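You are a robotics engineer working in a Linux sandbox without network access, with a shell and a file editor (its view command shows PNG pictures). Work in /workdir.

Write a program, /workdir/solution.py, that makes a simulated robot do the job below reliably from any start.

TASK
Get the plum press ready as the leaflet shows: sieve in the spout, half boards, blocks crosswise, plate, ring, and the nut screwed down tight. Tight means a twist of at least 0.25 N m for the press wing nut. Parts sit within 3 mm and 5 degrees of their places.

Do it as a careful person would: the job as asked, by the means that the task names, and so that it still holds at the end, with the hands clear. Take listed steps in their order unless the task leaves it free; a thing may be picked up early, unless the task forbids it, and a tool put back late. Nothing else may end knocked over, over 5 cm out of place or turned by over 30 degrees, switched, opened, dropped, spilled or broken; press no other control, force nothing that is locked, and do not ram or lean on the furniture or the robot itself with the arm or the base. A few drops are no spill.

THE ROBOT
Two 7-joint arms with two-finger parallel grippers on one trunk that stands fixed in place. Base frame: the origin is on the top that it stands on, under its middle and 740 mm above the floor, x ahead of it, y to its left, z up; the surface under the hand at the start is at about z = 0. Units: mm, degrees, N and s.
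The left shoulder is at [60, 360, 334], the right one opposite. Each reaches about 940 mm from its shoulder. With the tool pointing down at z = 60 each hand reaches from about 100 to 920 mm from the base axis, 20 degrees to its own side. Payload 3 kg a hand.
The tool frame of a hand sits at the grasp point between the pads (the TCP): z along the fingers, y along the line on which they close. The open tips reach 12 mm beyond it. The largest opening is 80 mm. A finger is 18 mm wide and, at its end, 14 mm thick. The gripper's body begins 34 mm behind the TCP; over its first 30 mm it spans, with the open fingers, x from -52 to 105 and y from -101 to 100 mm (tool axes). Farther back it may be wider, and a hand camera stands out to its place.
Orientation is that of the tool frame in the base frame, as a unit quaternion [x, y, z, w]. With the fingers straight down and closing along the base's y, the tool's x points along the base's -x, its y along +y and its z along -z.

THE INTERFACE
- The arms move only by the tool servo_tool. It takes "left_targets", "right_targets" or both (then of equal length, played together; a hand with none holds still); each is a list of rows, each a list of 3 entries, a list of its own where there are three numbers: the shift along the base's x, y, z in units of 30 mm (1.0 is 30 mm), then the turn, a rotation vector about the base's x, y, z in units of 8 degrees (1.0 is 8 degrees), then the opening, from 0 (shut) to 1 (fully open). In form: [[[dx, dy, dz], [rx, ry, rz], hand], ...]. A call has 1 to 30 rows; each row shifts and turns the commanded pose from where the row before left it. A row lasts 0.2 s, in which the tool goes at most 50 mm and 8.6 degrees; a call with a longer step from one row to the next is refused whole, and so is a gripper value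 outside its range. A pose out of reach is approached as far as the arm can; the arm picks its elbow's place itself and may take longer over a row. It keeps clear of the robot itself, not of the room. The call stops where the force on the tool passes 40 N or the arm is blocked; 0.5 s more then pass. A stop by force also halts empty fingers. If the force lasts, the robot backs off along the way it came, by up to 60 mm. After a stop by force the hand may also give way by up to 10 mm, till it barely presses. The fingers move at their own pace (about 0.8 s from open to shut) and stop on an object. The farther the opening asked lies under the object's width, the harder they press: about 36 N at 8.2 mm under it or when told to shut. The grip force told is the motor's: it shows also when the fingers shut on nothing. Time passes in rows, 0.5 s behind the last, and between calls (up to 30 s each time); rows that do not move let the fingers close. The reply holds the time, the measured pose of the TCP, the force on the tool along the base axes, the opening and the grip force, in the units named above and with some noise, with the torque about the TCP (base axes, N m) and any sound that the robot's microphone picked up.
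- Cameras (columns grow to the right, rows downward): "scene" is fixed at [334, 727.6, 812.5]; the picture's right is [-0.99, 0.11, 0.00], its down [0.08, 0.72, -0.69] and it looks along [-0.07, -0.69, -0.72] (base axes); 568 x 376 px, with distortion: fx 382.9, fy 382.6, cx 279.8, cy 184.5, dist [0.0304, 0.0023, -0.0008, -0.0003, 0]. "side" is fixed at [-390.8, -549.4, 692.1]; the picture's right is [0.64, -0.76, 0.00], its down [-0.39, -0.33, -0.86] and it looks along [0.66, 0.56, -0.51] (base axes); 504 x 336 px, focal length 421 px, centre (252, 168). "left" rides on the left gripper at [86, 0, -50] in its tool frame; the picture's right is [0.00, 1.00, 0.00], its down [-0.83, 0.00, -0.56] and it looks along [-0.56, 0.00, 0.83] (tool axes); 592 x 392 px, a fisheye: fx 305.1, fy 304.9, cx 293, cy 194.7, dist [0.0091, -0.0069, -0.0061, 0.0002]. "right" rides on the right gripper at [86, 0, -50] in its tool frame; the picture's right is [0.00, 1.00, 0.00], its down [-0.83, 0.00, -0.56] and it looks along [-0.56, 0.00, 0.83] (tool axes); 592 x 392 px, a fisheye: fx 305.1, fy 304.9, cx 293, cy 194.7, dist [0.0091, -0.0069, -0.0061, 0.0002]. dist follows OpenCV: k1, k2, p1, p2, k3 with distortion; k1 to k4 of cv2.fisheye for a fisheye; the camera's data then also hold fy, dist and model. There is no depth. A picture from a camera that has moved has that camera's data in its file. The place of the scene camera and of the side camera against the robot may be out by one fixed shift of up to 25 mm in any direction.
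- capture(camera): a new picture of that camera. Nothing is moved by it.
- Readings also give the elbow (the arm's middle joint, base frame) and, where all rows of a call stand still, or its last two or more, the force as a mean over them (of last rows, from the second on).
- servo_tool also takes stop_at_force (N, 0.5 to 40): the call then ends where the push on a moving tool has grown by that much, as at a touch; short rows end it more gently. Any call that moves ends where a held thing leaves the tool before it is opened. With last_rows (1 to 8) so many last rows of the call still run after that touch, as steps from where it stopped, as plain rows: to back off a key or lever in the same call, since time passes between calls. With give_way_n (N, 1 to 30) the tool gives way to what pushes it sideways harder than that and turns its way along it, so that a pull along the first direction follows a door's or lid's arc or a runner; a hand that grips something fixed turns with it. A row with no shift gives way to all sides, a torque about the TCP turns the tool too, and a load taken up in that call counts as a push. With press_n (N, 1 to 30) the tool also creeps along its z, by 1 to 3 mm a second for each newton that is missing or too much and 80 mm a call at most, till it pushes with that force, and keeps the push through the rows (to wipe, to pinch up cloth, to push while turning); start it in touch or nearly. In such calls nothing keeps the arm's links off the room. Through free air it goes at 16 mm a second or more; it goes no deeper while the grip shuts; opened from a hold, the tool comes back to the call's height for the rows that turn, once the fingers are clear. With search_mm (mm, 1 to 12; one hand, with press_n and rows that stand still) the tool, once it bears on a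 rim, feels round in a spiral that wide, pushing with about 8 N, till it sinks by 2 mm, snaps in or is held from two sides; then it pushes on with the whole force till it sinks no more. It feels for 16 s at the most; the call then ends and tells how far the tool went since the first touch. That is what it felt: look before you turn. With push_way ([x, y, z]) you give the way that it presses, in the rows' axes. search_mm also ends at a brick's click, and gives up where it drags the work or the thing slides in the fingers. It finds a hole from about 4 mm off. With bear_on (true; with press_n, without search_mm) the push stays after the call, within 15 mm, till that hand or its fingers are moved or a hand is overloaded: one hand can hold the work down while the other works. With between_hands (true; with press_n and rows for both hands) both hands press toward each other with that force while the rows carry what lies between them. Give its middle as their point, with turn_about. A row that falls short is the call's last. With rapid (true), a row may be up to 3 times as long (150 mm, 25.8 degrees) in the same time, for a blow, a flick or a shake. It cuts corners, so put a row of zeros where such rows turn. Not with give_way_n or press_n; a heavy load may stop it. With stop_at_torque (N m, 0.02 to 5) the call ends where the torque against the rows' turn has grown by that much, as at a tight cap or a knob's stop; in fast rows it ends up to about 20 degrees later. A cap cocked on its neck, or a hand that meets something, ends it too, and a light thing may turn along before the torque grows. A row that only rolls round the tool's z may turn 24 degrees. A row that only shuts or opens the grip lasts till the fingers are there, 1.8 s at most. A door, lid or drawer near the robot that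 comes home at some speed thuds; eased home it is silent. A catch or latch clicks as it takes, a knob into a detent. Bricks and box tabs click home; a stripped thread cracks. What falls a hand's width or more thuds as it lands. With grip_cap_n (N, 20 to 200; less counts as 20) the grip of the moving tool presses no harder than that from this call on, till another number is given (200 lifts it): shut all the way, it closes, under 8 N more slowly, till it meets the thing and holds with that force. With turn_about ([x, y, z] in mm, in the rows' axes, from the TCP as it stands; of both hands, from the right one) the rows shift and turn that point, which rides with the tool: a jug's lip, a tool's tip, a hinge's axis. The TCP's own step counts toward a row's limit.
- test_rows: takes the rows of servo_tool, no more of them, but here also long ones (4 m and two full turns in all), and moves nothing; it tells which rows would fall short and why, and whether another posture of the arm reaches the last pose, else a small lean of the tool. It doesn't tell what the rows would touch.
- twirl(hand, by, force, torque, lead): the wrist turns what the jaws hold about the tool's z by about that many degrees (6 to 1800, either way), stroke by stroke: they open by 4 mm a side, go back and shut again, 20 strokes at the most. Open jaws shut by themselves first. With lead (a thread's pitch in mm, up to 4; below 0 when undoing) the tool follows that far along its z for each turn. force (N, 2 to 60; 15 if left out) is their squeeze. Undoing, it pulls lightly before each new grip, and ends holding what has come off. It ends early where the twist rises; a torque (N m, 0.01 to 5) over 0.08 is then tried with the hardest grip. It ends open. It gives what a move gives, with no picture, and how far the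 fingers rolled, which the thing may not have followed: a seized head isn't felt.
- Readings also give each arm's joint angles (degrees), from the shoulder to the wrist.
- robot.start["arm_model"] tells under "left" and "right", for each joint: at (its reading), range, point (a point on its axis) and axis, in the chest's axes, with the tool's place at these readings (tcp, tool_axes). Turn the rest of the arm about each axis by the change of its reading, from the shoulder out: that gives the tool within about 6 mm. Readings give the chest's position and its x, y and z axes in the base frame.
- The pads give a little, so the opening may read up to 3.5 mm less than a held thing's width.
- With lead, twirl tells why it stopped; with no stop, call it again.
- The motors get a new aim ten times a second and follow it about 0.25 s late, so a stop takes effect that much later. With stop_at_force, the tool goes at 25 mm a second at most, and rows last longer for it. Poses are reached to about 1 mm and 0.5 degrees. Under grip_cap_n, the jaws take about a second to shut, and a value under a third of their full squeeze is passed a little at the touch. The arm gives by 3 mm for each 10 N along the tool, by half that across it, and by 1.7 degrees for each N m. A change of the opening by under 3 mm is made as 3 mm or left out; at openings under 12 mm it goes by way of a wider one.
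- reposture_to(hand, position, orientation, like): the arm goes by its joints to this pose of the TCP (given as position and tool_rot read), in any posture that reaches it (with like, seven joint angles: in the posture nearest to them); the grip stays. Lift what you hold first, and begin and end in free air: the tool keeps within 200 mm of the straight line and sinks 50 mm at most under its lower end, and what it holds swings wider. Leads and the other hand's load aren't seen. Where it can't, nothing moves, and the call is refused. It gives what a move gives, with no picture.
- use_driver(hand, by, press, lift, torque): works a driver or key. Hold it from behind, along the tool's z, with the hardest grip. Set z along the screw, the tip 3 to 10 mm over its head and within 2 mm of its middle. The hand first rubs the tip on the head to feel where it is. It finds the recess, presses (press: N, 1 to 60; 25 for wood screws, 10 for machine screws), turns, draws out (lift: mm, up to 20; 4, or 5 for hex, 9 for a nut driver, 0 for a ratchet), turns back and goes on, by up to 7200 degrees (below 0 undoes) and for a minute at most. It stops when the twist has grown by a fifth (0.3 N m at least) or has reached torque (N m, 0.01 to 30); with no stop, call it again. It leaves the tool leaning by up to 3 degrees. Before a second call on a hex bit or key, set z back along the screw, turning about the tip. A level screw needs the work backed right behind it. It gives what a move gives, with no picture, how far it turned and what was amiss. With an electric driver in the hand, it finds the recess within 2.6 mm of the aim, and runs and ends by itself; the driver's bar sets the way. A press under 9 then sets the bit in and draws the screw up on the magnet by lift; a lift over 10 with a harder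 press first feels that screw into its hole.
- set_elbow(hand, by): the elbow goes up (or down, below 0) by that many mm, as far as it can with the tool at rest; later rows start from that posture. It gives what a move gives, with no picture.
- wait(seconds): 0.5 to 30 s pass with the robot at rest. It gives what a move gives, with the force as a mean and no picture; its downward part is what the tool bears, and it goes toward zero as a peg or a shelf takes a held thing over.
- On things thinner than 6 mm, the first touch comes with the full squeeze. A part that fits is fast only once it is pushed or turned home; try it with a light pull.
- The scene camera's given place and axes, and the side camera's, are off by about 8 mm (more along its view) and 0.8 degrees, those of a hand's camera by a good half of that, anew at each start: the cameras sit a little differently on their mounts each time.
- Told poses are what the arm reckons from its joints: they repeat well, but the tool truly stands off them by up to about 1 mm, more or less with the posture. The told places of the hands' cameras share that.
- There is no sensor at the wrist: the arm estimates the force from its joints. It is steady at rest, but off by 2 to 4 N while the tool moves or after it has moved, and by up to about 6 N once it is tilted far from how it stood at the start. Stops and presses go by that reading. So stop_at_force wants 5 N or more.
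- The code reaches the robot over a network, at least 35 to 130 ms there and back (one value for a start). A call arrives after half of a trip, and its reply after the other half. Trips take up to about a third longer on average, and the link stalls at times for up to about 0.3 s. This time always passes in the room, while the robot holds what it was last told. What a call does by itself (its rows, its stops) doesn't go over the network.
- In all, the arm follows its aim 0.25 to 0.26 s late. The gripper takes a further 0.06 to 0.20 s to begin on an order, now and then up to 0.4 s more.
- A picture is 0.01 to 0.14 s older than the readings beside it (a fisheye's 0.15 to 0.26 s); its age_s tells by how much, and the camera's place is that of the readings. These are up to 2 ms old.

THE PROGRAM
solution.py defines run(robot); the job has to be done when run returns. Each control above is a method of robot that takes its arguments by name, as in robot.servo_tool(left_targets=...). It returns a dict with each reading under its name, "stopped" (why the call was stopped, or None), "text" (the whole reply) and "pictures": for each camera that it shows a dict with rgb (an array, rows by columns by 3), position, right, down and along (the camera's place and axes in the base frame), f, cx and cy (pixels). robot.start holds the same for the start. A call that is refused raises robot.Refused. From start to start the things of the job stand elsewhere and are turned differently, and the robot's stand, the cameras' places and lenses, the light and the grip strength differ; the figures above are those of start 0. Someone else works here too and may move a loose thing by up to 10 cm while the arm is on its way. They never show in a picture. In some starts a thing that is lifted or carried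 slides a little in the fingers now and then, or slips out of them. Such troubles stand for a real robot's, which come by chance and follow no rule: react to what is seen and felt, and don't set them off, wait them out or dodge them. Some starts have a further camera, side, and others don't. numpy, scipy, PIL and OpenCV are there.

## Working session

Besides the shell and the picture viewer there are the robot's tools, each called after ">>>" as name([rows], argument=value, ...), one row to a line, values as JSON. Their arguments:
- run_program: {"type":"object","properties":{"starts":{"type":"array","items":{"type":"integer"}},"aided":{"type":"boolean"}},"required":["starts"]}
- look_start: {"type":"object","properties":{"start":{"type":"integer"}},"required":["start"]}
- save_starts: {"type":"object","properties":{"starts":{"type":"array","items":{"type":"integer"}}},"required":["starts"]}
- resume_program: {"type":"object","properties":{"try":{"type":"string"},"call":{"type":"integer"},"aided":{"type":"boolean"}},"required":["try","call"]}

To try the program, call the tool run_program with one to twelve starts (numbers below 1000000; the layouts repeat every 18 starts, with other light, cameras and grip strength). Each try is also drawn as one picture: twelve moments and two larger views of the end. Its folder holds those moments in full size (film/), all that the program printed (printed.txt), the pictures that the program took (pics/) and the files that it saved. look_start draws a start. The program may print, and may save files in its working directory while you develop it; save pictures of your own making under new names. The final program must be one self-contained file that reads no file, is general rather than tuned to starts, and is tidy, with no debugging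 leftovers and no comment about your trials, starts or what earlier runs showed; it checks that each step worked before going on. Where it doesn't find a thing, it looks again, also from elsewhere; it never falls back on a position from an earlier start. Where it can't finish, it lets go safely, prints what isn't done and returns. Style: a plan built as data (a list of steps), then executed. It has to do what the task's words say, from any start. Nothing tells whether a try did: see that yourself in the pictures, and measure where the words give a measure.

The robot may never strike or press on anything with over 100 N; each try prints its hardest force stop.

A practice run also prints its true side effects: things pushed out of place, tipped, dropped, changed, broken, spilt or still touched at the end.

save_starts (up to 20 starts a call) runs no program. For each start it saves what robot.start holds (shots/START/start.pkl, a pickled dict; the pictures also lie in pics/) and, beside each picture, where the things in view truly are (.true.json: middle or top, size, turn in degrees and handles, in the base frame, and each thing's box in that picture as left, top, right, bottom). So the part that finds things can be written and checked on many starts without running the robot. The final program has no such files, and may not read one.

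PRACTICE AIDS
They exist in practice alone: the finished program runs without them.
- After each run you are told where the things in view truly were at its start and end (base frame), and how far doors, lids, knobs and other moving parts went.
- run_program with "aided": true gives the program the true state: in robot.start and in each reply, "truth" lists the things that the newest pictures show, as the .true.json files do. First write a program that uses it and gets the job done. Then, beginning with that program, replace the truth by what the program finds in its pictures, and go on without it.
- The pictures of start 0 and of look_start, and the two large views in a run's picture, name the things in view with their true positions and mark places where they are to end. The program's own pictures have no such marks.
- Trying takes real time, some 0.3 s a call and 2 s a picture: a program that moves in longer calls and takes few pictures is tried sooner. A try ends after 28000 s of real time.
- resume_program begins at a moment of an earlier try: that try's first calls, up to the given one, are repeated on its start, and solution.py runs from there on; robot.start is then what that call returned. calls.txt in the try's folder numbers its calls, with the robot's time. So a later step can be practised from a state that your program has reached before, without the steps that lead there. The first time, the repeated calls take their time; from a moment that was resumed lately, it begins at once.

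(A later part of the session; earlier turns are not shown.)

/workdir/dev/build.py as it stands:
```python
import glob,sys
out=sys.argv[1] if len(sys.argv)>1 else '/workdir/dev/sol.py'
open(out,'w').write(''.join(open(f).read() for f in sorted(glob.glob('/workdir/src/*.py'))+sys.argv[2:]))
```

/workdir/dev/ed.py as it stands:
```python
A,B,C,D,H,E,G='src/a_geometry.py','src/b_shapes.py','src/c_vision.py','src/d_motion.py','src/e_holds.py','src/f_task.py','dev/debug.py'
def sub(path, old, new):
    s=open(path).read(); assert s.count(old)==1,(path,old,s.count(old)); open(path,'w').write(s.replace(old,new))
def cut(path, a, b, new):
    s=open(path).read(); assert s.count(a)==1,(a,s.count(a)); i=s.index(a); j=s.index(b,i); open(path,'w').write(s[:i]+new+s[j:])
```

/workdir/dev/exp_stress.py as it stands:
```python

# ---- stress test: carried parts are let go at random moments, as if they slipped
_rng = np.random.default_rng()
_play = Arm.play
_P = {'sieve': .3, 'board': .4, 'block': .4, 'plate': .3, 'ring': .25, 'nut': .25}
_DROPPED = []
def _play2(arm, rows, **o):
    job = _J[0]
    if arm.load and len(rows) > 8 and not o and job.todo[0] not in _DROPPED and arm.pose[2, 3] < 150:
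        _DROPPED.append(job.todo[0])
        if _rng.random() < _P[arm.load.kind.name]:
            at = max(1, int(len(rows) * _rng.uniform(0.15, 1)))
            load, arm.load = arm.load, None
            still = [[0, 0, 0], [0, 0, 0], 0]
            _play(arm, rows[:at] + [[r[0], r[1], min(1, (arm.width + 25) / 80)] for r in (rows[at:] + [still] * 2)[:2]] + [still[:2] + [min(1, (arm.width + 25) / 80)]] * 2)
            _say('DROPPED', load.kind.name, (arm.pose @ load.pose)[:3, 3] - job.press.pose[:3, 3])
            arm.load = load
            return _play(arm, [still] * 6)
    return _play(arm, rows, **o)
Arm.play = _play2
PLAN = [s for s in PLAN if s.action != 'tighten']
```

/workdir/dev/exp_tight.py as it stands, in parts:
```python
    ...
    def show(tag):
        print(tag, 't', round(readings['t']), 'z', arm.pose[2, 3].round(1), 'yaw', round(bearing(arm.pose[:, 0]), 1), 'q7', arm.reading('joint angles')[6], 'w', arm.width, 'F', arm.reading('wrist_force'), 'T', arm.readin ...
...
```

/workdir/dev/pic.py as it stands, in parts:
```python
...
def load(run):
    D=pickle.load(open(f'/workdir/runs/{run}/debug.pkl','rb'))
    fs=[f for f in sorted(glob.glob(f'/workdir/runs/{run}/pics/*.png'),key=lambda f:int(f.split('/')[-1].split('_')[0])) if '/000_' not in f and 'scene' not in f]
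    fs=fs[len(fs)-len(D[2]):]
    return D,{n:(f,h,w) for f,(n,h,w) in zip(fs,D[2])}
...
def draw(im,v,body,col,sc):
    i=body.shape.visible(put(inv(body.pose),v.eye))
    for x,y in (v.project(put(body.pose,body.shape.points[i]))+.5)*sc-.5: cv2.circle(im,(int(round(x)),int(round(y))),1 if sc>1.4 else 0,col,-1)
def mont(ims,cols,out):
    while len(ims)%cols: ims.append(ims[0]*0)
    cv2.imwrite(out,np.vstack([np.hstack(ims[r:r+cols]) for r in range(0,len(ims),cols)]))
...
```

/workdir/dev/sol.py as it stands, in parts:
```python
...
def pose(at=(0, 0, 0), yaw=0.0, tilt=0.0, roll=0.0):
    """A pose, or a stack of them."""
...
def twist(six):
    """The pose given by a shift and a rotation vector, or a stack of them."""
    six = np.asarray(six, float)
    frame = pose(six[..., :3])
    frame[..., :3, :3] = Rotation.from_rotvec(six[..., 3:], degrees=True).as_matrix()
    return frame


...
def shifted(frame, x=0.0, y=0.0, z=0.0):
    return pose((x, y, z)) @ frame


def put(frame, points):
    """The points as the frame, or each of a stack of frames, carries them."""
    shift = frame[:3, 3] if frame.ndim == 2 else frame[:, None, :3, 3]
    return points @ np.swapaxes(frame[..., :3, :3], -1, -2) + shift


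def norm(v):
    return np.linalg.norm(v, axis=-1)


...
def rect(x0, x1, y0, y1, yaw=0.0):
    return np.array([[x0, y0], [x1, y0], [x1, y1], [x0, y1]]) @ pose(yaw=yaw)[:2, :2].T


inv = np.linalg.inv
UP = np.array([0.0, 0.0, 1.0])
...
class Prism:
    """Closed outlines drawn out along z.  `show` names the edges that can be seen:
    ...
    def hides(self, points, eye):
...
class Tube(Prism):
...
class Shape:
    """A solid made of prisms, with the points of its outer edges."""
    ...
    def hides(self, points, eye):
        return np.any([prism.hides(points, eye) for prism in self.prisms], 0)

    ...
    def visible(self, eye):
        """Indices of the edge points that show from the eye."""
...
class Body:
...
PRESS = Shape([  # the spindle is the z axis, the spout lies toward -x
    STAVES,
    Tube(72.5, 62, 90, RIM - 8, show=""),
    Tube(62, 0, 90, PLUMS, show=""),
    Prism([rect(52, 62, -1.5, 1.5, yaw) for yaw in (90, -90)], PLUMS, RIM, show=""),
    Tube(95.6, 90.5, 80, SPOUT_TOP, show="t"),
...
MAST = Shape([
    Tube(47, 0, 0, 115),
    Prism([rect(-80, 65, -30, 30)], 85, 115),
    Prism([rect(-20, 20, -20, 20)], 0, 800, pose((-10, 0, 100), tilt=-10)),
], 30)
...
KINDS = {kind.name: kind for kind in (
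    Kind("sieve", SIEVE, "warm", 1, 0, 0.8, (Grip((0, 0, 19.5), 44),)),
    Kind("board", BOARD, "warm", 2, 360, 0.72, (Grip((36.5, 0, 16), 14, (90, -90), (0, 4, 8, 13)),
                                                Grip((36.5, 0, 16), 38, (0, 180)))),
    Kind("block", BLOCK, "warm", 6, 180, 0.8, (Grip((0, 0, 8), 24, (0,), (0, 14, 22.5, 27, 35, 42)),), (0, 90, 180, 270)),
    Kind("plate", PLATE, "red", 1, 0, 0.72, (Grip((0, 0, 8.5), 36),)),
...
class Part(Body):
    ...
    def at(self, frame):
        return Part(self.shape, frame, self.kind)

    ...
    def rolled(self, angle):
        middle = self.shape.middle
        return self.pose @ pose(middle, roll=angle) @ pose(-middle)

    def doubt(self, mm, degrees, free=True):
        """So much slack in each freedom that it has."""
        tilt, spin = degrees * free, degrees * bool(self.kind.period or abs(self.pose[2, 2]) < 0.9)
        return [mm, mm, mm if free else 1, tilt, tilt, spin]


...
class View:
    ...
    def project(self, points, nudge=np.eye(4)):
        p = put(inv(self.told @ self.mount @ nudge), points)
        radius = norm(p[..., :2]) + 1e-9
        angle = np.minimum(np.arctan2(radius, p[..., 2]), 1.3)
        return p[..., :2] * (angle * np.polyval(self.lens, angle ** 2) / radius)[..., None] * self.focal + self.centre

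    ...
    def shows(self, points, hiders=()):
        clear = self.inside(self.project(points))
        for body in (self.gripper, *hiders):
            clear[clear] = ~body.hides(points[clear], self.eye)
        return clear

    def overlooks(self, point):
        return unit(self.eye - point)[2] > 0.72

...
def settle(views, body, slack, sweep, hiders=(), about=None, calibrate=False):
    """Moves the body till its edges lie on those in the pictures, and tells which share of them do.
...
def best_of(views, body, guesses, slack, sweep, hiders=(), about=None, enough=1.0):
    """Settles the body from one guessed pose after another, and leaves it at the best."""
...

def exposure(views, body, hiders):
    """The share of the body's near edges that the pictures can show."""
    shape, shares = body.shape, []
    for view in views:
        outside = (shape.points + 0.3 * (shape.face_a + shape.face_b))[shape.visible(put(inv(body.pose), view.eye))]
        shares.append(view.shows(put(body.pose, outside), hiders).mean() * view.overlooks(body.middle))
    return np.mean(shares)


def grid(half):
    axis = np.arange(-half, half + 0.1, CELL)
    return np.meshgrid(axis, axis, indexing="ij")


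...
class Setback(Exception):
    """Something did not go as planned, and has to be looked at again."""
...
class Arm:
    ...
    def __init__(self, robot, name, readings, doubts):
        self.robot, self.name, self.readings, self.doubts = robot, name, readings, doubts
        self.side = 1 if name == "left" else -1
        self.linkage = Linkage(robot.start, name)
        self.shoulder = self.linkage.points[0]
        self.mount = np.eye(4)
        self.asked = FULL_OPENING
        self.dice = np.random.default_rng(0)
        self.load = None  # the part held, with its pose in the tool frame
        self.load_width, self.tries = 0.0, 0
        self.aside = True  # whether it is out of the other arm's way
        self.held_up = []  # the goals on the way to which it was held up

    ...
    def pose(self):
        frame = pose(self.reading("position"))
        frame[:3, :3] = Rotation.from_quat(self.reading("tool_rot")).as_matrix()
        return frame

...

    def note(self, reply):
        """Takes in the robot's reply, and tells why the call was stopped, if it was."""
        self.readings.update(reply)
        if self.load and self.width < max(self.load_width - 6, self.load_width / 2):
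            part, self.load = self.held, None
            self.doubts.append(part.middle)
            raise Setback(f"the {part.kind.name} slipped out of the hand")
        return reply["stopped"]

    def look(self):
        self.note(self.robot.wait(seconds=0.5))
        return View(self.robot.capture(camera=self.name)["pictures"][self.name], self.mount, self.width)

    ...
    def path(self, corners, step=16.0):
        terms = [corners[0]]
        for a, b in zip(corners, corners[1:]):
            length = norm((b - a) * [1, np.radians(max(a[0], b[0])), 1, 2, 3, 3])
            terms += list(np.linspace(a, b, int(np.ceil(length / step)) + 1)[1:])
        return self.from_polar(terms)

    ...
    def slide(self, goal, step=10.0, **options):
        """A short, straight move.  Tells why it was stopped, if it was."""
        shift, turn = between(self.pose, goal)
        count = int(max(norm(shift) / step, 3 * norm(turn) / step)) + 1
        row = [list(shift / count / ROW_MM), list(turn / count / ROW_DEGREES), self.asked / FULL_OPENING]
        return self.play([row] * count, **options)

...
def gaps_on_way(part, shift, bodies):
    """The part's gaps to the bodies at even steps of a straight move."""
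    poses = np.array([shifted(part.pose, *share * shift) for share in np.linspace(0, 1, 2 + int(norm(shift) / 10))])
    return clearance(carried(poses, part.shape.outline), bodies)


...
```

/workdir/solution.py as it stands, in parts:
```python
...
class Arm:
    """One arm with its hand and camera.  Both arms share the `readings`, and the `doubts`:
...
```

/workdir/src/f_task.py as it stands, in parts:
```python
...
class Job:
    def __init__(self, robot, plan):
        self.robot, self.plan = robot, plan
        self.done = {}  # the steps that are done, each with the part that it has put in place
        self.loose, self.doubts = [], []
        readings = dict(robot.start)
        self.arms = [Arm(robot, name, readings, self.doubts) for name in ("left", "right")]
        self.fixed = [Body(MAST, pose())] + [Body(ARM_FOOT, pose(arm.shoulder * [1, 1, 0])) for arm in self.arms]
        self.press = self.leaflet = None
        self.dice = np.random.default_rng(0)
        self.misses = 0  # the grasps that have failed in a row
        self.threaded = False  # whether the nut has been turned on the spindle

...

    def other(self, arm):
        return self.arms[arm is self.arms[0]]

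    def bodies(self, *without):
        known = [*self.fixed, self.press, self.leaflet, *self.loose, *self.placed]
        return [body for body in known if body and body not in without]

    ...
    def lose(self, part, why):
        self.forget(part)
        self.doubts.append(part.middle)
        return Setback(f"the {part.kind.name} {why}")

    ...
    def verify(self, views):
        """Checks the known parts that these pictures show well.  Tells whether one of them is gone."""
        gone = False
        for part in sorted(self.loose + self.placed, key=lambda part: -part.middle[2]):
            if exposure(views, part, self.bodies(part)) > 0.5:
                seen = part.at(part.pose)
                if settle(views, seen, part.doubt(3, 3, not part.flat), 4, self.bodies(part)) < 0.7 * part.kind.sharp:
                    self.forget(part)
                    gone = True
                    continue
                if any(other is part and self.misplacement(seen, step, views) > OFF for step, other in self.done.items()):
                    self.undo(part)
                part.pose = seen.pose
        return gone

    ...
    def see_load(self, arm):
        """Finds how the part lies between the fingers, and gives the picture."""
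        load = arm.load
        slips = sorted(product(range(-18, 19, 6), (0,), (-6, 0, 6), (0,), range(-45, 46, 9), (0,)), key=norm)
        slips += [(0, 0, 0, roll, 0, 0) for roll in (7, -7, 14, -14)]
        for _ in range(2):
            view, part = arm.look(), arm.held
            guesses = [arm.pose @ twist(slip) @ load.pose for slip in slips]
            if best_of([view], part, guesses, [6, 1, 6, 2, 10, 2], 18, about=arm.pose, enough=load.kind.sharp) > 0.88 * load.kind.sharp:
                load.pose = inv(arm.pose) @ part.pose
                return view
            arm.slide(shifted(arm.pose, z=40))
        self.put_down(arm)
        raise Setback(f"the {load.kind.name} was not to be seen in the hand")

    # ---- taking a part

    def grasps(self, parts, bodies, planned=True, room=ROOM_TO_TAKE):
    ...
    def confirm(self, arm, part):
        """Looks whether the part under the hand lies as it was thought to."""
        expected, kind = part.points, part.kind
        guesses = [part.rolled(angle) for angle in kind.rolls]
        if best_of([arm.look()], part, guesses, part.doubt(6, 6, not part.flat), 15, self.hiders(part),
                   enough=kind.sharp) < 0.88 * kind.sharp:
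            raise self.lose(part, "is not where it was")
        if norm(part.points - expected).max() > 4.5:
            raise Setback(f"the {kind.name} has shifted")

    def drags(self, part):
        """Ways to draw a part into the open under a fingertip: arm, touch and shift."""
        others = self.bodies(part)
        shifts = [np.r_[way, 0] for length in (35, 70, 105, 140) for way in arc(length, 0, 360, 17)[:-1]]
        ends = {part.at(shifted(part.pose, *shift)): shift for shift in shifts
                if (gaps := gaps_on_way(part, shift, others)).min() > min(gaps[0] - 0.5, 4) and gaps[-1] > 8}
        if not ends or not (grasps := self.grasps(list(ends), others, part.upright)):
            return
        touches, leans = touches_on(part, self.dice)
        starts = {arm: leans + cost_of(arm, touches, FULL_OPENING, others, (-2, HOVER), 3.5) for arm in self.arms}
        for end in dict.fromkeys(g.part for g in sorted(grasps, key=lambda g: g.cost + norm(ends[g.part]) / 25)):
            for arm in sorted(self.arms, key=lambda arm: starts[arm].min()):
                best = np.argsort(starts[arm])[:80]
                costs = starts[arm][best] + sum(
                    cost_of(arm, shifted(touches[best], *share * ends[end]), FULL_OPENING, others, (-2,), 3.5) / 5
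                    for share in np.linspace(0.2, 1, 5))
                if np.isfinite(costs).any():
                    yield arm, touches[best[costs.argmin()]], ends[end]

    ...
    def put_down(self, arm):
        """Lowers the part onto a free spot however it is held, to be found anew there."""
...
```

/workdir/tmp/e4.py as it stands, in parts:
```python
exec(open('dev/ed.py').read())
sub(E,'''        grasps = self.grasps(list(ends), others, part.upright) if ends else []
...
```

View /workdir/tmp/v.png

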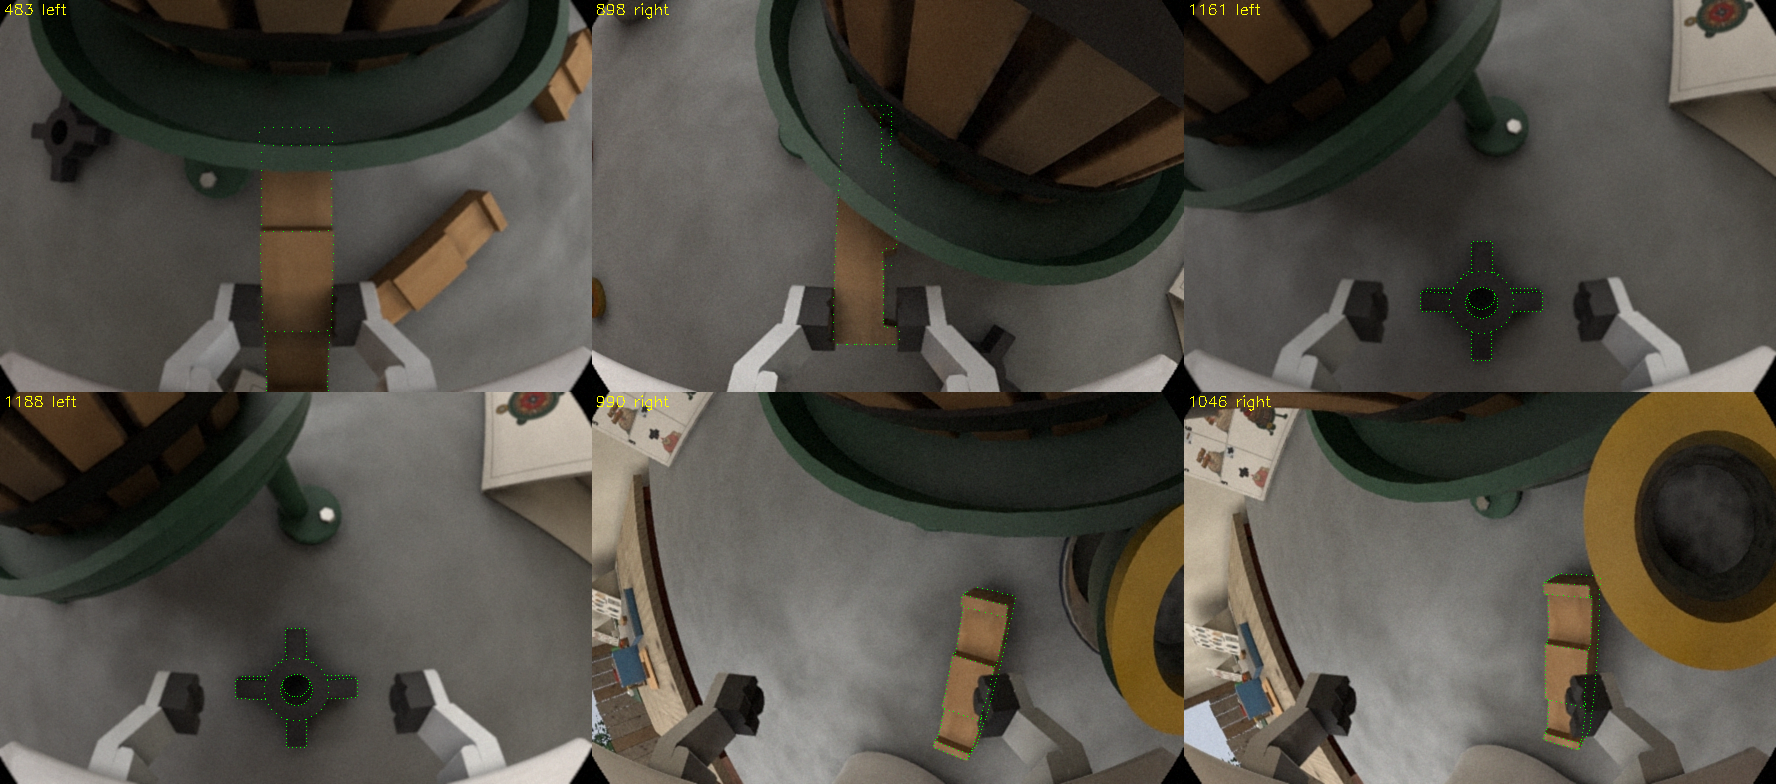

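```bash
cd /workdir && python - <<'E'
exec(open('dev/ed.py').read())
cut(C,'def exposure(views, body, hiders):','def grid(half):','''def exposure(view, body, hiders):
    """The share of the body's near edges that the picture can show."""
    shape = body.shape
    outside = (shape.points + 0.3 * (shape.face_a + shape.face_b))[shape.visible(put(inv(body.pose), view.eye))]
    return view.shows(put(body.pose, outside), hiders).mean()


def screened(view, body, hiders):
    """Whether these other things hide too much of the body for the picture to tell where it is."""
    return exposure(view, body, hiders) < 0.55 * exposure(view, body, ())


''')
sub(E,'''            if exposure(views, part, self.bodies(part)) > 0.5:
                seen = part.at(part.pose)
                if settle(views, seen, part.doubt(3, 3, not part.flat), 4, self.bodies(part)) < 0.7 * part.kind.sharp:
''','''            others = self.bodies(part)
            if np.mean([exposure(view, part, others) * view.overlooks(part.middle) for view in views]) > 0.5:
                seen, level = part.at(part.pose), part.flat or part in self.placed
                if settle(views, seen, part.doubt(3, 3, not level), 4, others) < 0.7 * part.kind.sharp:
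''')
cut(E,'        for _ in range(2):\n            view, part = arm.look(), arm.held','        self.put_down(arm)\n        raise Setback(f"the {load.kind.name} was not','''        for _ in range(2):
            view, part, sharp = arm.look(), arm.held, load.kind.sharp
            hiders = [body for body in self.bodies() if body.hides(part.points, view.eye).any()]
            if screened(view, part, hiders):
                return view
            guesses = [arm.pose @ twist(slip) @ load.pose for slip in slips]
            if best_of([view], part, guesses, [6, 1, 6, 2, 10, 2], 18, hiders, arm.pose, sharp) > 0.88 * sharp:
                load.pose = inv(arm.pose) @ part.pose
                return view
            if gaps_on_way(arm.held, 40 * UP, self.bodies())[1:].min() > 0:
                arm.slide(shifted(arm.pose, z=40))
''')
cut(E,'        expected, kind = part.points, part.kind\n','    def drags(self','''        view, hiders, expected, kind = arm.look(), self.hiders(part), part.points, part.kind
        if screened(view, part, hiders):
            return
        guesses = [part.rolled(angle) for angle in kind.rolls]
        fit = best_of([view], part, guesses, part.doubt(6, 6, not part.flat), 15, hiders, enough=kind.sharp)
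        shift = norm(part.points - expected).max()
        if fit < (0.7 if shift < 3 else 0.88) * kind.sharp:
            raise self.lose(part, "is not where it was")
        if shift > 4.5:
            raise Setback(f"the {kind.name} has shifted")

''')
# partner
cut(D,'    def note(self, reply):','    def look(self):','''    def note(self, reply):
        """Takes in the robot's reply, and tells why the call was stopped, if it was."""
        self.readings.update(reply)
        for arm in (self, self.other):
            if arm.load and arm.width < max(arm.load_width - 6, arm.load_width / 2):
                part, arm.load = arm.held, None
                self.doubts.append(part.middle)
                raise Setback(f"the {part.kind.name} slipped out of the hand")
        return reply["stopped"]

''')
sub(D,"        self.side = 1 if name == \"left\" else -1\n","        self.side = 1 if name == \"left\" else -1\n        self.other = None\n")
sub(E,"        self.fixed = [Body(MAST","        self.arms[0].other, self.arms[1].other = self.arms[::-1]\n        self.fixed = [Body(MAST")
sub(E,'''    def other(self, arm):
        return self.arms[arm is self.arms[0]]

''','')
s=open(E).read()
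import re
s=re.sub(r'self\.other\((\w+)\)',r'\1.other',s); open(E,'w').write(s)
E
grep -n "other" src/f_task.py | grep -v "for other\|others" | head -20; python dev/build.py; cat > tmp/scr.py <<'E'
import sys,glob; sys.path.insert(0,'/workdir/dev')
from pic import *
for run,ns in (('025_start114',(302,349,396,445,1002,1029)),('025_start122',(483,898,1161,990))):
    D,P=load(run)
    for n in ns:
        s=[s for s in D[0] if s[0]==n and s[1] in KINDS][0]; v,_=view(P[n],s[5]); st=[x for x in D[1] if x[0]<=n][-1][2]
        b=Part(KINDS[s[1]].shape,s[2],KINDS[s[1]]); H=[Body(MAST,pose()),Body(PRESS,st['press'])]
        f=settle([v],b.at(b.pose),b.doubt(6,6),15,H)
        print(run,n,round(exposure(v,b,H),2),round(exposure(v,b,()),2),screened(v,b,H),round(f,2))
E
python tmp/scr.py
```

```text
32:        self.arms[0].other, self.arms[1].other = self.arms[::-1]
74:            for step, other in list(self.done.items()):
75:                if other is part or other and other.pose[2, 3] - 8 > part.pose[2, 3] > SPOUT_TOP:
92:            arm.travel(pose((330, y, 400), tilt=20) @ DOWN, self.bodies() + arm.other.bodies)
96:        """Moves one arm while the other keeps out of the way."""
97:        self.park(arm.other)
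98:        arm.travel(goal, self.bodies() + arm.other.bodies, opening, then)
119:                arm.other.aside = True
174:                if any(other is part and self.misplacement(seen, step, views) > OFF for step, other in self.done.items()):
180:        """Five pictures straight down on a spot, a little apart from each other."""
259:        For grasps other than the planned ones, the parts have to lie alike."""
432:        """Passes the part into one of its planned holds in the other hand, if that can be done."""
433:        taker, load = giver.other, giver.load
451:        self.see_load(empty.other)
025_start114 302 0.35 1.0 True 0.53
025_start114 349 0.34 1.0 True 0.25
025_start114 396 0.74 1.0 False 0.67
025_start114 445 0.4 1.0 True 0.56
025_start114 1002 1.0 1.0 False 0.6
025_start114 1029 1.0 1.0 False 0.93
025_start122 483 0.49 0.7 False 0.83
025_start122 898 0.36 0.92 True 0.82
025_start122 1161 1.0 1.0 False 0.49
025_start122 990 0.8 0.8 False 0.89
```

```bash
cd /workdir && cat > tmp/mast.py <<'E'
import sys,glob; sys.path.insert(0,'/workdir/dev')
from pic import *
M=Shape([Tube(47, 0, 0, 115),Prism([rect(-80, 65, -30, 30)], 85, 115)],3)
ims=[];V=[]
D,P=load('025_start114')
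for n in (302,396,445,308,278,349):
    st=[x for x in D[1] if x[0]<=n][-1][2]; v,im=view(P[n],st['mounts'][P[n][1]=='right']); im=im[...,::-1].copy(); draw(im,v,Body(M,pose()),(0,255,0),1); ims.append(im); V.append(v)
mont(ims,3,'/workdir/tmp/v.png')
E
python tmp/mast.py
```

```text
(no output)
```

View /workdir/tmp/v.png

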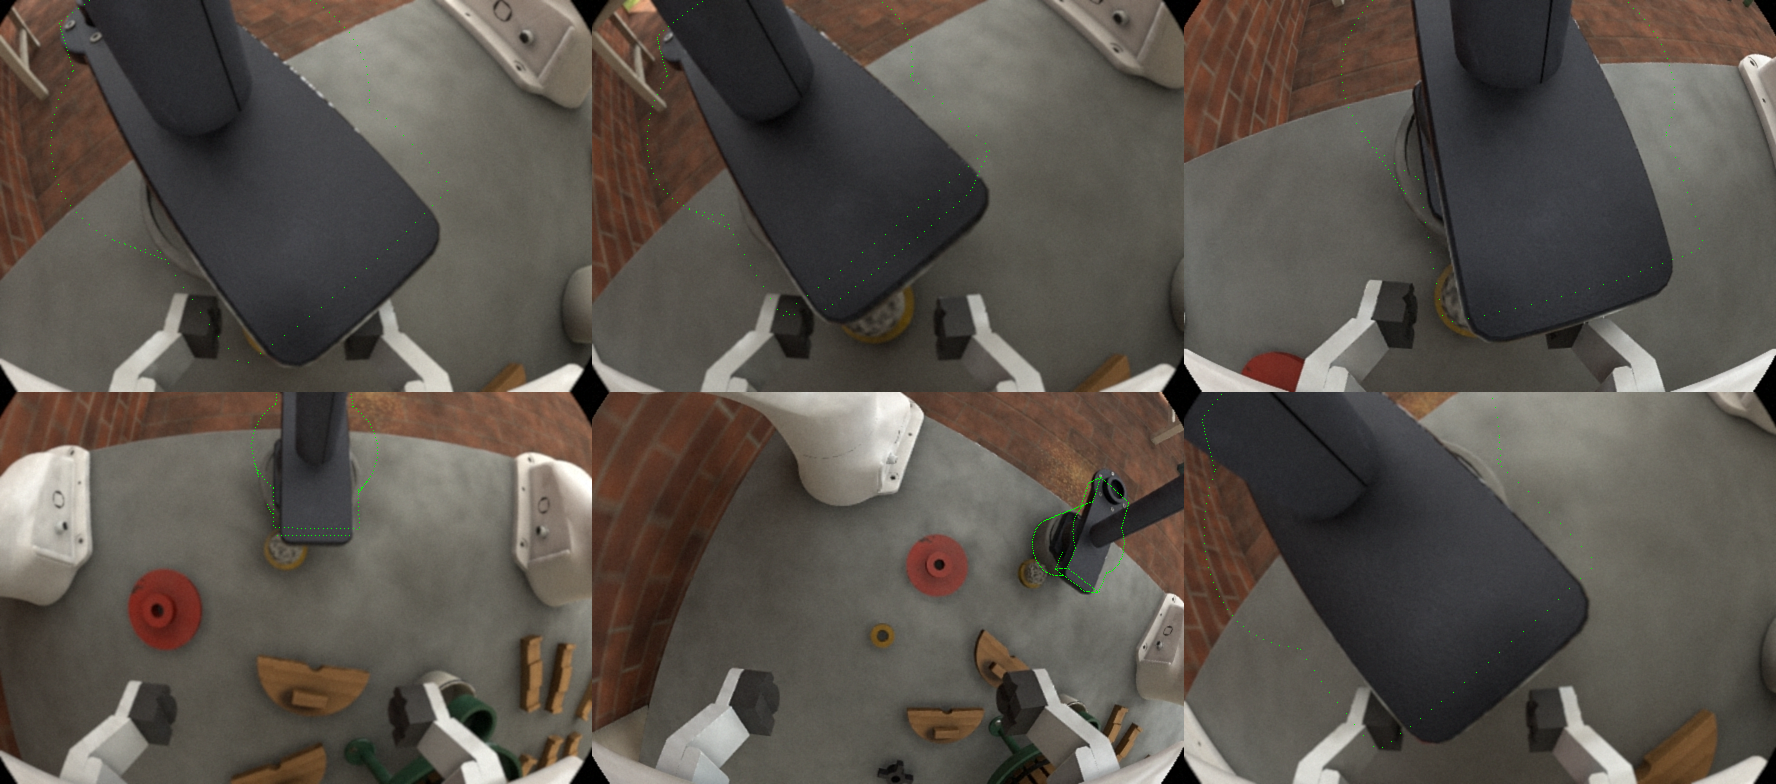

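```bash
cd /workdir && cat >> tmp/mast.py <<'E'
from scipy.optimize import least_squares
for px in ([(288,370),(240,327),(288,342),(281,154),None,(246,358)],[(445,228),(403,198),(494,282),(355,154),None,(411,220)]):
    r=least_squares(lambda p:np.concatenate([v.project(p)-q for v,q in zip(V,px) if q]),[70,0,110]); print(r.x.round(1),np.abs(r.fun).max())
E
python tmp/mast.py
```

```text
[ 72.9 -25.7 102.7] 4.6378830152843875
[ 73.1  26.2 105.7] 4.393659628630644
```

```bash
cd /workdir && python - <<'E'
exec(open('dev/ed.py').read())
sub(B,'''    Tube(47, 0, 0, 115),
    Prism([rect(-80, 65, -30, 30)], 85, 115),''','''    Tube(47, 0, 0, 85),
    Prism([rect(-85, 75, -29, 29)], 85, 108),''')
E
python dev/build.py solution.py dev/debug.py dev/exp_stress.py && python -c "import solution"
```

```text
(no output)
```

>>> run_program(starts=[115,116,117,118,119,120,121,128], aided=true)

```text
start 115: the program ran to its end; ended at 1035 s after 639 calls; force stops 0; side effects: none; picture: runs/030_start115/film.png
truly, at the start (base frame, mm): half board middle [145.0, 31.0, 14.0], turned -58.0 degrees; half board middle [445.0, 11.0, 14.0], turned -98.0 degrees; notched block middle [187.0, 254.0, 11.0], turned 31.0 degrees; notched block middle [279.0, 337.0, 11.0], turned -15.0 degrees; notched block middle [221.0, 398.0, 11.0], turned -1.0 degrees; notched block middle [409.0, 285.0, 11.0], turned -18.0 degrees; notched block middle [384.0, 398.0, 11.0], turned 4.0 degrees; notched block middle [381.0, 483.0, 11.0], turned 19.0 degrees; pressure plate middle [143.0, -163.0, 11.0], turned -78.0 degrees; thrust ring middle [292.0, -139.0, 5.0], turned -108.0 degrees; juice sieve middle [442.0, -154.0, 15.0], turned -89.0 degrees; press wing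 nut middle [561.0, 98.0, 12.0], turned -94.0 degrees; press leaflet middle [650.0, 465.0, 133.0], turned -102.0 degrees
truly, at the end (base frame, mm): half board middle [319.0, 149.0, 178.0], turned 90.0 degrees; half board middle [381.0, 150.0, 178.0], turned -90.0 degrees; notched block middle [350.0, 118.0, 223.0], turned 180.0 degrees; notched block middle [318.0, 150.0, 206.0], turned -90.0 degrees; notched block middle [382.0, 150.0, 206.0], turned -90.0 degrees; notched block middle [350.0, 182.0, 223.0], turned 0.0 degrees; notched block middle [350.0, 181.0, 189.0], turned 0.0 degrees; notched block middle [349.0, 117.0, 189.0], turned 0.0 degrees; pressure plate middle [350.0, 150.0, 244.0], turned -47.0 degrees; thrust ring middle [350.0, 150.0, 259.0], turned -108.0 degrees; juice sieve middle [233.0, 150.0, 99.0], turned 31.0 degrees; press wing nut middle [350.0, 150.0, 287.0], turned 0.0 degrees
far half board: the board is not where it was
layer 1, block 1: the block slipped out of the hand
layer 2, block 2: the block met something above the table
layer 2, block 2: the part had to change its hold
layer 2, block 2: the block slipped out of the hand
layer 3, block 1: the block had to be drawn into the open
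layer 3, block 1: the left arm was held up: stopped in row 14 (left hand): the arm was blocked (arm near the robot's body); the commanded pose is now the measured one
layer 3, block 1: the left arm was held up: stopped in row 7 (left hand): the arm was blocked (arm near the robot's body); the commanded pose is now the measured one
layer 3, block 1: the block has shifted
layer 3, block 1: the part had to change its hold
layer 3, block 1: the part had to change its hold
layer 3, block 1: the part had to change its hold
layer 3, block 2: the block had to be drawn into the open
The press is ready.

start 116: the program ran to its end; ended at 967 s after 747 calls; force stops 0; side effects: none; picture: runs/030_start116/film.png
truly, at the start (base frame, mm): half board middle [198.0, -227.0, 14.0], turned -98.0 degrees; half board middle [303.0, -229.0, 14.0], turned -117.0 degrees; notched block middle [219.0, 60.0, 11.0], turned -26.0 degrees; notched block middle [172.0, 184.0, 11.0], turned -11.0 degrees; notched block middle [269.0, 278.0, 11.0], turned -19.0 degrees; notched block middle [404.0, 76.0, 11.0], turned 24.0 degrees; notched block middle [318.0, 172.0, 11.0], turned 14.0 degrees; notched block middle [421.0, 274.0, 11.0], turned 4.0 degrees; pressure plate middle [231.0, -380.0, 11.0], turned -80.0 degrees; thrust ring middle [414.0, -246.0, 5.0], turned -99.0 degrees; juice sieve middle [551.0, -332.0, 15.0], turned -79.0 degrees; press wing nut middle [495.0, -246.0, 12.0], turned -91.0 degrees; press leaflet middle [618.0, 265.0, 133.0], turned -81.0 degrees
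truly, at the end (base frame, mm): half board middle [319.0, -51.0, 178.0], turned 89.0 degrees; half board middle [382.0, -50.0, 178.0], turned -91.0 degrees; notched block middle [350.0, -17.0, 223.0], turned -180.0 degrees; notched block middle [350.0, -82.0, 223.0], turned 0.0 degrees; notched block middle [318.0, -50.0, 206.0], turned -89.0 degrees; notched block middle [350.0, -18.0, 189.0], turned 0.0 degrees; notched block middle [350.0, -82.0, 189.0], turned 0.0 degrees; notched block middle [382.0, -50.0, 206.0], turned -90.0 degrees; pressure plate middle [350.0, -50.0, 244.0], turned 46.0 degrees; thrust ring middle [350.0, -49.0, 259.0], turned -131.0 degrees; juice sieve middle [233.0, -50.0, 99.0], turned 71.0 degrees; press wing nut middle [350.0, -50.0, 287.0], turned -1.0 degrees
sieve in the spout: the sieve is not where it was
far half board: the board slipped out of the hand
near half board: the board slipped out of the hand
layer 2, block 1: the block slipped out of the hand
layer 3, block 2: the block slipped out of the hand
plate: the plate slipped out of the hand
ring: the ring slipped out of the hand
The press is ready.

start 117: the program ran to its end; ended at 1297 s after 842 calls; force stops 0; side effects: none; picture: runs/030_start117/film.png
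truly, at the start (base frame, mm): half board middle [127.0, -208.0, 14.0], turned -118.0 degrees; half board middle [247.0, -169.0, 14.0], turned -84.0 degrees; notched block middle [235.0, 113.0, 11.0], turned -9.0 degrees; notched block middle [194.0, 203.0, 11.0], turned 1.0 degrees; notched block middle [249.0, 260.0, 11.0], turned 18.0 degrees; notched block middle [360.0, 116.0, 11.0], turned 15.0 degrees; notched block middle [372.0, 192.0, 11.0], turned -12.0 degrees; notched block middle [395.0, 279.0, 11.0], turned -25.0 degrees; pressure plate middle [274.0, -439.0, 11.0], turned -87.0 degrees; thrust ring middle [455.0, -270.0, 5.0], turned -125.0 degrees; juice sieve middle [343.0, -206.0, 15.0], turned -102.0 degrees; press wing nut middle [558.0, -172.0, 12.0], turned -86.0 degrees; press leaflet middle [640.0, 271.0, 133.0], turned -71.0 degrees
truly, at the end (base frame, mm): half board middle [320.0, -50.0, 178.0], turned 90.0 degrees; half board middle [382.0, -51.0, 178.0], turned -90.0 degrees; notched block middle [350.0, -82.0, 223.0], turned 0.0 degrees; notched block middle [318.0, -50.0, 206.0], turned 90.0 degrees; notched block middle [350.0, -18.0, 223.0], turned 0.0 degrees; notched block middle [383.0, -50.0, 206.0], turned -90.0 degrees; notched block middle [350.0, -18.0, 189.0], turned 0.0 degrees; notched block middle [350.0, -83.0, 189.0], turned 0.0 degrees; pressure plate middle [350.0, -50.0, 244.0], turned -13.0 degrees; thrust ring middle [350.0, -51.0, 259.0], turned -94.0 degrees; juice sieve middle [233.0, -49.0, 99.0], turned 112.0 degrees; press wing nut middle [350.0, -50.0, 287.0], turned 0.0 degrees
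sieve in the spout: the sieve slipped out of the hand
far half board: the board slipped out of the hand
near half board: the part had to change its hold
layer 1, block 1: the block is not where it was
layer 1, block 2: the block slipped out of the hand
layer 2, block 2: the block slipped out of the hand
layer 3, block 1: the block slipped out of the hand
layer 3, block 1: the block had to be drawn into the open
layer 3, block 1: the right arm was held up: None
layer 3, block 2: the block slipped out of the hand
layer 3, block 2: the part had to change its hold
layer 3, block 2: the part had to change its hold
The press is ready.

start 118: the program ran to its end; ended at 987 s after 718 calls; force stops 0; side effects: none; picture: runs/030_start118/film.png
truly, at the start (base frame, mm): half board middle [183.0, -148.0, 14.0], turned -87.0 degrees; half board middle [276.0, -159.0, 14.0], turned -73.0 degrees; notched block middle [234.0, 144.0, 11.0], turned -6.0 degrees; notched block middle [243.0, 210.0, 11.0], turned -8.0 degrees; notched block middle [283.0, 342.0, 11.0], turned 15.0 degrees; notched block middle [421.0, 171.0, 11.0], turned 9.0 degrees; notched block middle [404.0, 237.0, 11.0], turned 2.0 degrees; notched block middle [414.0, 291.0, 11.0], turned 9.0 degrees; pressure plate middle [218.0, -333.0, 11.0], turned -102.0 degrees; thrust ring middle [396.0, -353.0, 5.0], turned -70.0 degrees; juice sieve middle [440.0, -207.0, 15.0], turned -81.0 degrees; press wing nut middle [563.0, -72.0, 12.0], turned -90.0 degrees; press leaflet middle [607.0, 331.0, 133.0], turned -96.0 degrees
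truly, at the end (base frame, mm): half board middle [317.0, 0.0, 178.0], turned 90.0 degrees; half board middle [381.0, 0.0, 178.0], turned -91.0 degrees; notched block middle [317.0, 0.0, 206.0], turned -90.0 degrees; notched block middle [383.0, 1.0, 206.0], turned -90.0 degrees; notched block middle [350.0, -33.0, 189.0], turned -180.0 degrees; notched block middle [350.0, -32.0, 223.0], turned 1.0 degrees; notched block middle [350.0, 33.0, 223.0], turned -180.0 degrees; notched block middle [350.0, 32.0, 189.0], turned -180.0 degrees; pressure plate middle [351.0, 0.0, 244.0], turned -57.0 degrees; thrust ring middle [350.0, 0.0, 259.0], turned -9.0 degrees; juice sieve middle [233.0, 0.0, 99.0], turned 172.0 degrees; press wing nut middle [350.0, 0.0, 287.0], turned 0.0 degrees
sieve in the spout: the sieve slipped out of the hand
far half board: the board is not where it was
layer 1, block 1: the block slipped out of the hand
layer 2, block 1: the block slipped out of the hand
layer 3, block 2: the block slipped out of the hand
layer 3, block 2: the part had to change its hold
The press is ready.

start 119: the program ran to its end; ended at 1094 s after 757 calls; force stops 0; side effects: none; picture: runs/030_start119/film.png
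truly, at the start (base frame, mm): half board middle [178.0, -275.0, 14.0], turned -87.0 degrees; half board middle [455.0, -330.0, 14.0], turned -98.0 degrees; notched block middle [376.0, -27.0, 11.0], turned 10.0 degrees; notched block middle [212.0, 62.0, 11.0], turned 9.0 degrees; notched block middle [147.0, 118.0, 11.0], turned -4.0 degrees; notched block middle [404.0, 31.0, 11.0], turned -3.0 degrees; notched block middle [282.0, 113.0, 11.0], turned 2.0 degrees; notched block middle [295.0, 198.0, 11.0], turned 36.0 degrees; pressure plate middle [162.0, -485.0, 11.0], turned -74.0 degrees; thrust ring middle [318.0, -483.0, 5.0], turned -114.0 degrees; juice sieve middle [370.0, -392.0, 15.0], turned -75.0 degrees; press wing nut middle [573.0, -261.0, 12.0], turned -69.0 degrees; press leaflet middle [623.0, 27.0, 133.0], turned -90.0 degrees
truly, at the end (base frame, mm): half board middle [319.0, -150.0, 178.0], turned 90.0 degrees; half board middle [381.0, -150.0, 178.0], turned -90.0 degrees; notched block middle [350.0, -118.0, 223.0], turned 0.0 degrees; notched block middle [350.0, -182.0, 223.0], turned 0.0 degrees; notched block middle [383.0, -150.0, 206.0], turned -90.0 degrees; notched block middle [318.0, -151.0, 206.0], turned -90.0 degrees; notched block middle [350.0, -118.0, 189.0], turned 0.0 degrees; notched block middle [350.0, -183.0, 189.0], turned 0.0 degrees; pressure plate middle [350.0, -150.0, 244.0], turned 16.0 degrees; thrust ring middle [349.0, -149.0, 259.0], turned -69.0 degrees; juice sieve middle [233.0, -150.0, 99.0], turned 91.0 degrees; press wing nut middle [350.0, -150.0, 287.0], turned 0.0 degrees
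far half board: the board slipped out of the hand
near half board: the board had to be drawn into the open
near half board: the board is not where it was
near half board: the board had to be drawn into the open
layer 1, block 2: the block slipped out of the hand
layer 2, block 1: the block slipped out of the hand
layer 2, block 2: the block is not where it was
layer 3, block 1: the block slipped out of the hand
layer 3, block 2: the block slipped out of the hand
The press is ready.

start 120: the program ran to its end; ended at 1068 s after 794 calls; force stops 0; side effects: none; picture: runs/030_start120/film.png
truly, at the start (base frame, mm): half board middle [176.0, -260.0, 14.0], turned -85.0 degrees; half board middle [296.0, -268.0, 14.0], turned -121.0 degrees; notched block middle [218.0, 69.0, 11.0], turned -14.0 degrees; notched block middle [196.0, 160.0, 11.0], turned 16.0 degrees; notched block middle [225.0, 279.0, 11.0], turned -11.0 degrees; notched block middle [467.0, 124.0, 11.0], turned -11.0 degrees; notched block middle [344.0, 96.0, 11.0], turned -31.0 degrees; notched block middle [437.0, 267.0, 11.0], turned 40.0 degrees; pressure plate middle [283.0, -444.0, 11.0], turned -89.0 degrees; thrust ring middle [479.0, -395.0, 5.0], turned -89.0 degrees; juice sieve middle [480.0, -338.0, 15.0], turned -98.0 degrees; press wing nut middle [448.0, -236.0, 12.0], turned -71.0 degrees; press leaflet middle [668.0, 150.0, 133.0], turned -81.0 degrees
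truly, at the end (base frame, mm): half board middle [381.0, -49.0, 178.0], turned -90.0 degrees; half board middle [319.0, -51.0, 178.0], turned 90.0 degrees; notched block middle [350.0, -82.0, 223.0], turned -180.0 degrees; notched block middle [382.0, -49.0, 206.0], turned -90.0 degrees; notched block middle [350.0, -82.0, 189.0], turned 0.0 degrees; notched block middle [319.0, -49.0, 206.0], turned -90.0 degrees; notched block middle [350.0, -17.0, 223.0], turned -180.0 degrees; notched block middle [350.0, -19.0, 189.0], turned 0.0 degrees; pressure plate middle [350.0, -50.0, 244.0], turned -14.0 degrees; thrust ring middle [350.0, -51.0, 259.0], turned -44.0 degrees; juice sieve middle [233.0, -49.0, 99.0], turned -9.0 degrees; press wing nut middle [350.0, -50.0, 287.0], turned 90.0 degrees
far half board: the board slipped out of the hand
near half board: the board slipped out of the hand
near half board: the part had to change its hold
layer 2, block 1: the block slipped out of the hand
nut on the spindle: the nut slipped out of the hand
The press is ready.

start 121: the program ran to its end; ended at 1351 s after 988 calls; force stops 0; side effects: press nut was dropped, not set down; press plate was dropped, not set down; press ring was dropped, not set down; picture: runs/030_start121/film.png
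truly, at the start (base frame, mm): half board middle [212.0, -234.0, 14.0], turned -89.0 degrees; half board middle [359.0, -216.0, 14.0], turned -65.0 degrees; notched block middle [255.0, 56.0, 11.0], turned 39.0 degrees; notched block middle [250.0, 146.0, 11.0], turned 10.0 degrees; notched block middle [175.0, 232.0, 11.0], turned -19.0 degrees; notched block middle [401.0, 109.0, 11.0], turned -3.0 degrees; notched block middle [395.0, 192.0, 11.0], turned 7.0 degrees; notched block middle [312.0, 289.0, 11.0], turned -17.0 degrees; pressure plate middle [281.0, -403.0, 11.0], turned -114.0 degrees; thrust ring middle [404.0, -398.0, 5.0], turned -64.0 degrees; juice sieve middle [518.0, -338.0, 15.0], turned -108.0 degrees; press wing nut middle [484.0, -232.0, 12.0], turned -67.0 degrees; press leaflet middle [595.0, 218.0, 133.0], turned -94.0 degrees
truly, at the end (base frame, mm): half board middle [381.0, -50.0, 178.0], turned -90.0 degrees; half board middle [319.0, -51.0, 178.0], turned 90.0 degrees; notched block middle [350.0, -18.0, 223.0], turned 0.0 degrees; notched block middle [350.0, -18.0, 189.0], turned 180.0 degrees; notched block middle [350.0, -83.0, 189.0], turned 0.0 degrees; notched block middle [350.0, -82.0, 223.0], turned 0.0 degrees; notched block middle [382.0, -50.0, 206.0], turned -90.0 degrees; notched block middle [318.0, -51.0, 206.0], turned -90.0 degrees; pressure plate middle [350.0, -50.0, 244.0], turned -53.0 degrees; thrust ring middle [350.0, -51.0, 259.0], turned -18.0 degrees; juice sieve middle [233.0, -50.0, 99.0], turned 61.0 degrees; press wing nut middle [350.0, -50.0, 287.0], turned -180.0 degrees
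near half board: the board slipped out of the hand
layer 1, block 1: the block slipped out of the hand
layer 1, block 2: the block slipped out of the hand
layer 2, block 2: the block is not where it was
layer 3, block 1: the block slipped out of the hand
layer 3, block 2: the block had to be drawn into the open
plate: the plate slipped out of the hand
ring: the ring slipped out of the hand
nut on the spindle: the nut slipped out of the hand
nut on the spindle: the nut slipped out of the hand
nut on the spindle: the nut slipped out of the hand
nut on the spindle: the part had to change its hold
The press is ready.

start 128: the program ran to its end; ended at 1230 s after 852 calls; force stops 0; side effects: none; picture: runs/030_start128/film.png
truly, at the start (base frame, mm): half board middle [216.0, -247.0, 14.0], turned -80.0 degrees; half board middle [347.0, -150.0, 14.0], turned -103.0 degrees; notched block middle [138.0, 115.0, 11.0], turned 19.0 degrees; notched block middle [162.0, 200.0, 11.0], turned 7.0 degrees; notched block middle [192.0, 292.0, 11.0], turned 41.0 degrees; notched block middle [339.0, 105.0, 11.0], turned 4.0 degrees; notched block middle [332.0, 220.0, 11.0], turned -13.0 degrees; notched block middle [423.0, 291.0, 11.0], turned 4.0 degrees; pressure plate middle [241.0, -381.0, 11.0], turned -84.0 degrees; thrust ring middle [346.0, -370.0, 5.0], turned -110.0 degrees; juice sieve middle [513.0, -247.0, 15.0], turned -117.0 degrees; press wing nut middle [473.0, -110.0, 12.0], turned -107.0 degrees; press leaflet middle [611.0, 182.0, 133.0], turned -90.0 degrees
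truly, at the end (base frame, mm): half board middle [331.0, 0.0, 178.0], turned -90.0 degrees; half board middle [269.0, 0.0, 178.0], turned 90.0 degrees; notched block middle [268.0, 0.0, 206.0], turned 90.0 degrees; notched block middle [300.0, -32.0, 223.0], turned 180.0 degrees; notched block middle [332.0, 0.0, 206.0], turned -90.0 degrees; notched block middle [300.0, 32.0, 223.0], turned 0.0 degrees; notched block middle [300.0, 32.0, 189.0], turned 0.0 degrees; notched block middle [300.0, -32.0, 189.0], turned 0.0 degrees; pressure plate middle [299.0, 0.0, 244.0], turned 20.0 degrees; thrust ring middle [300.0, 0.0, 259.0], turned -19.0 degrees; juice sieve middle [184.0, -1.0, 99.0], turned 33.0 degrees; press wing nut middle [300.0, 0.0, 287.0], turned 0.0 degrees
far half board: the board slipped out of the hand
near half board: the board slipped out of the hand
near half board: the part had to change its hold
near half board: the part had to change its hold
layer 1, block 1: the block slipped out of the hand
layer 2, block 2: the block slipped out of the hand
layer 3, block 1: the block slipped out of the hand
layer 3, block 1: the part had to change its hold
layer 3, block 2: the block had to be drawn into the open
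layer 3, block 2: the block slipped out of the hand
nut on the spindle: the nut slipped out of the hand
The press is ready.
```

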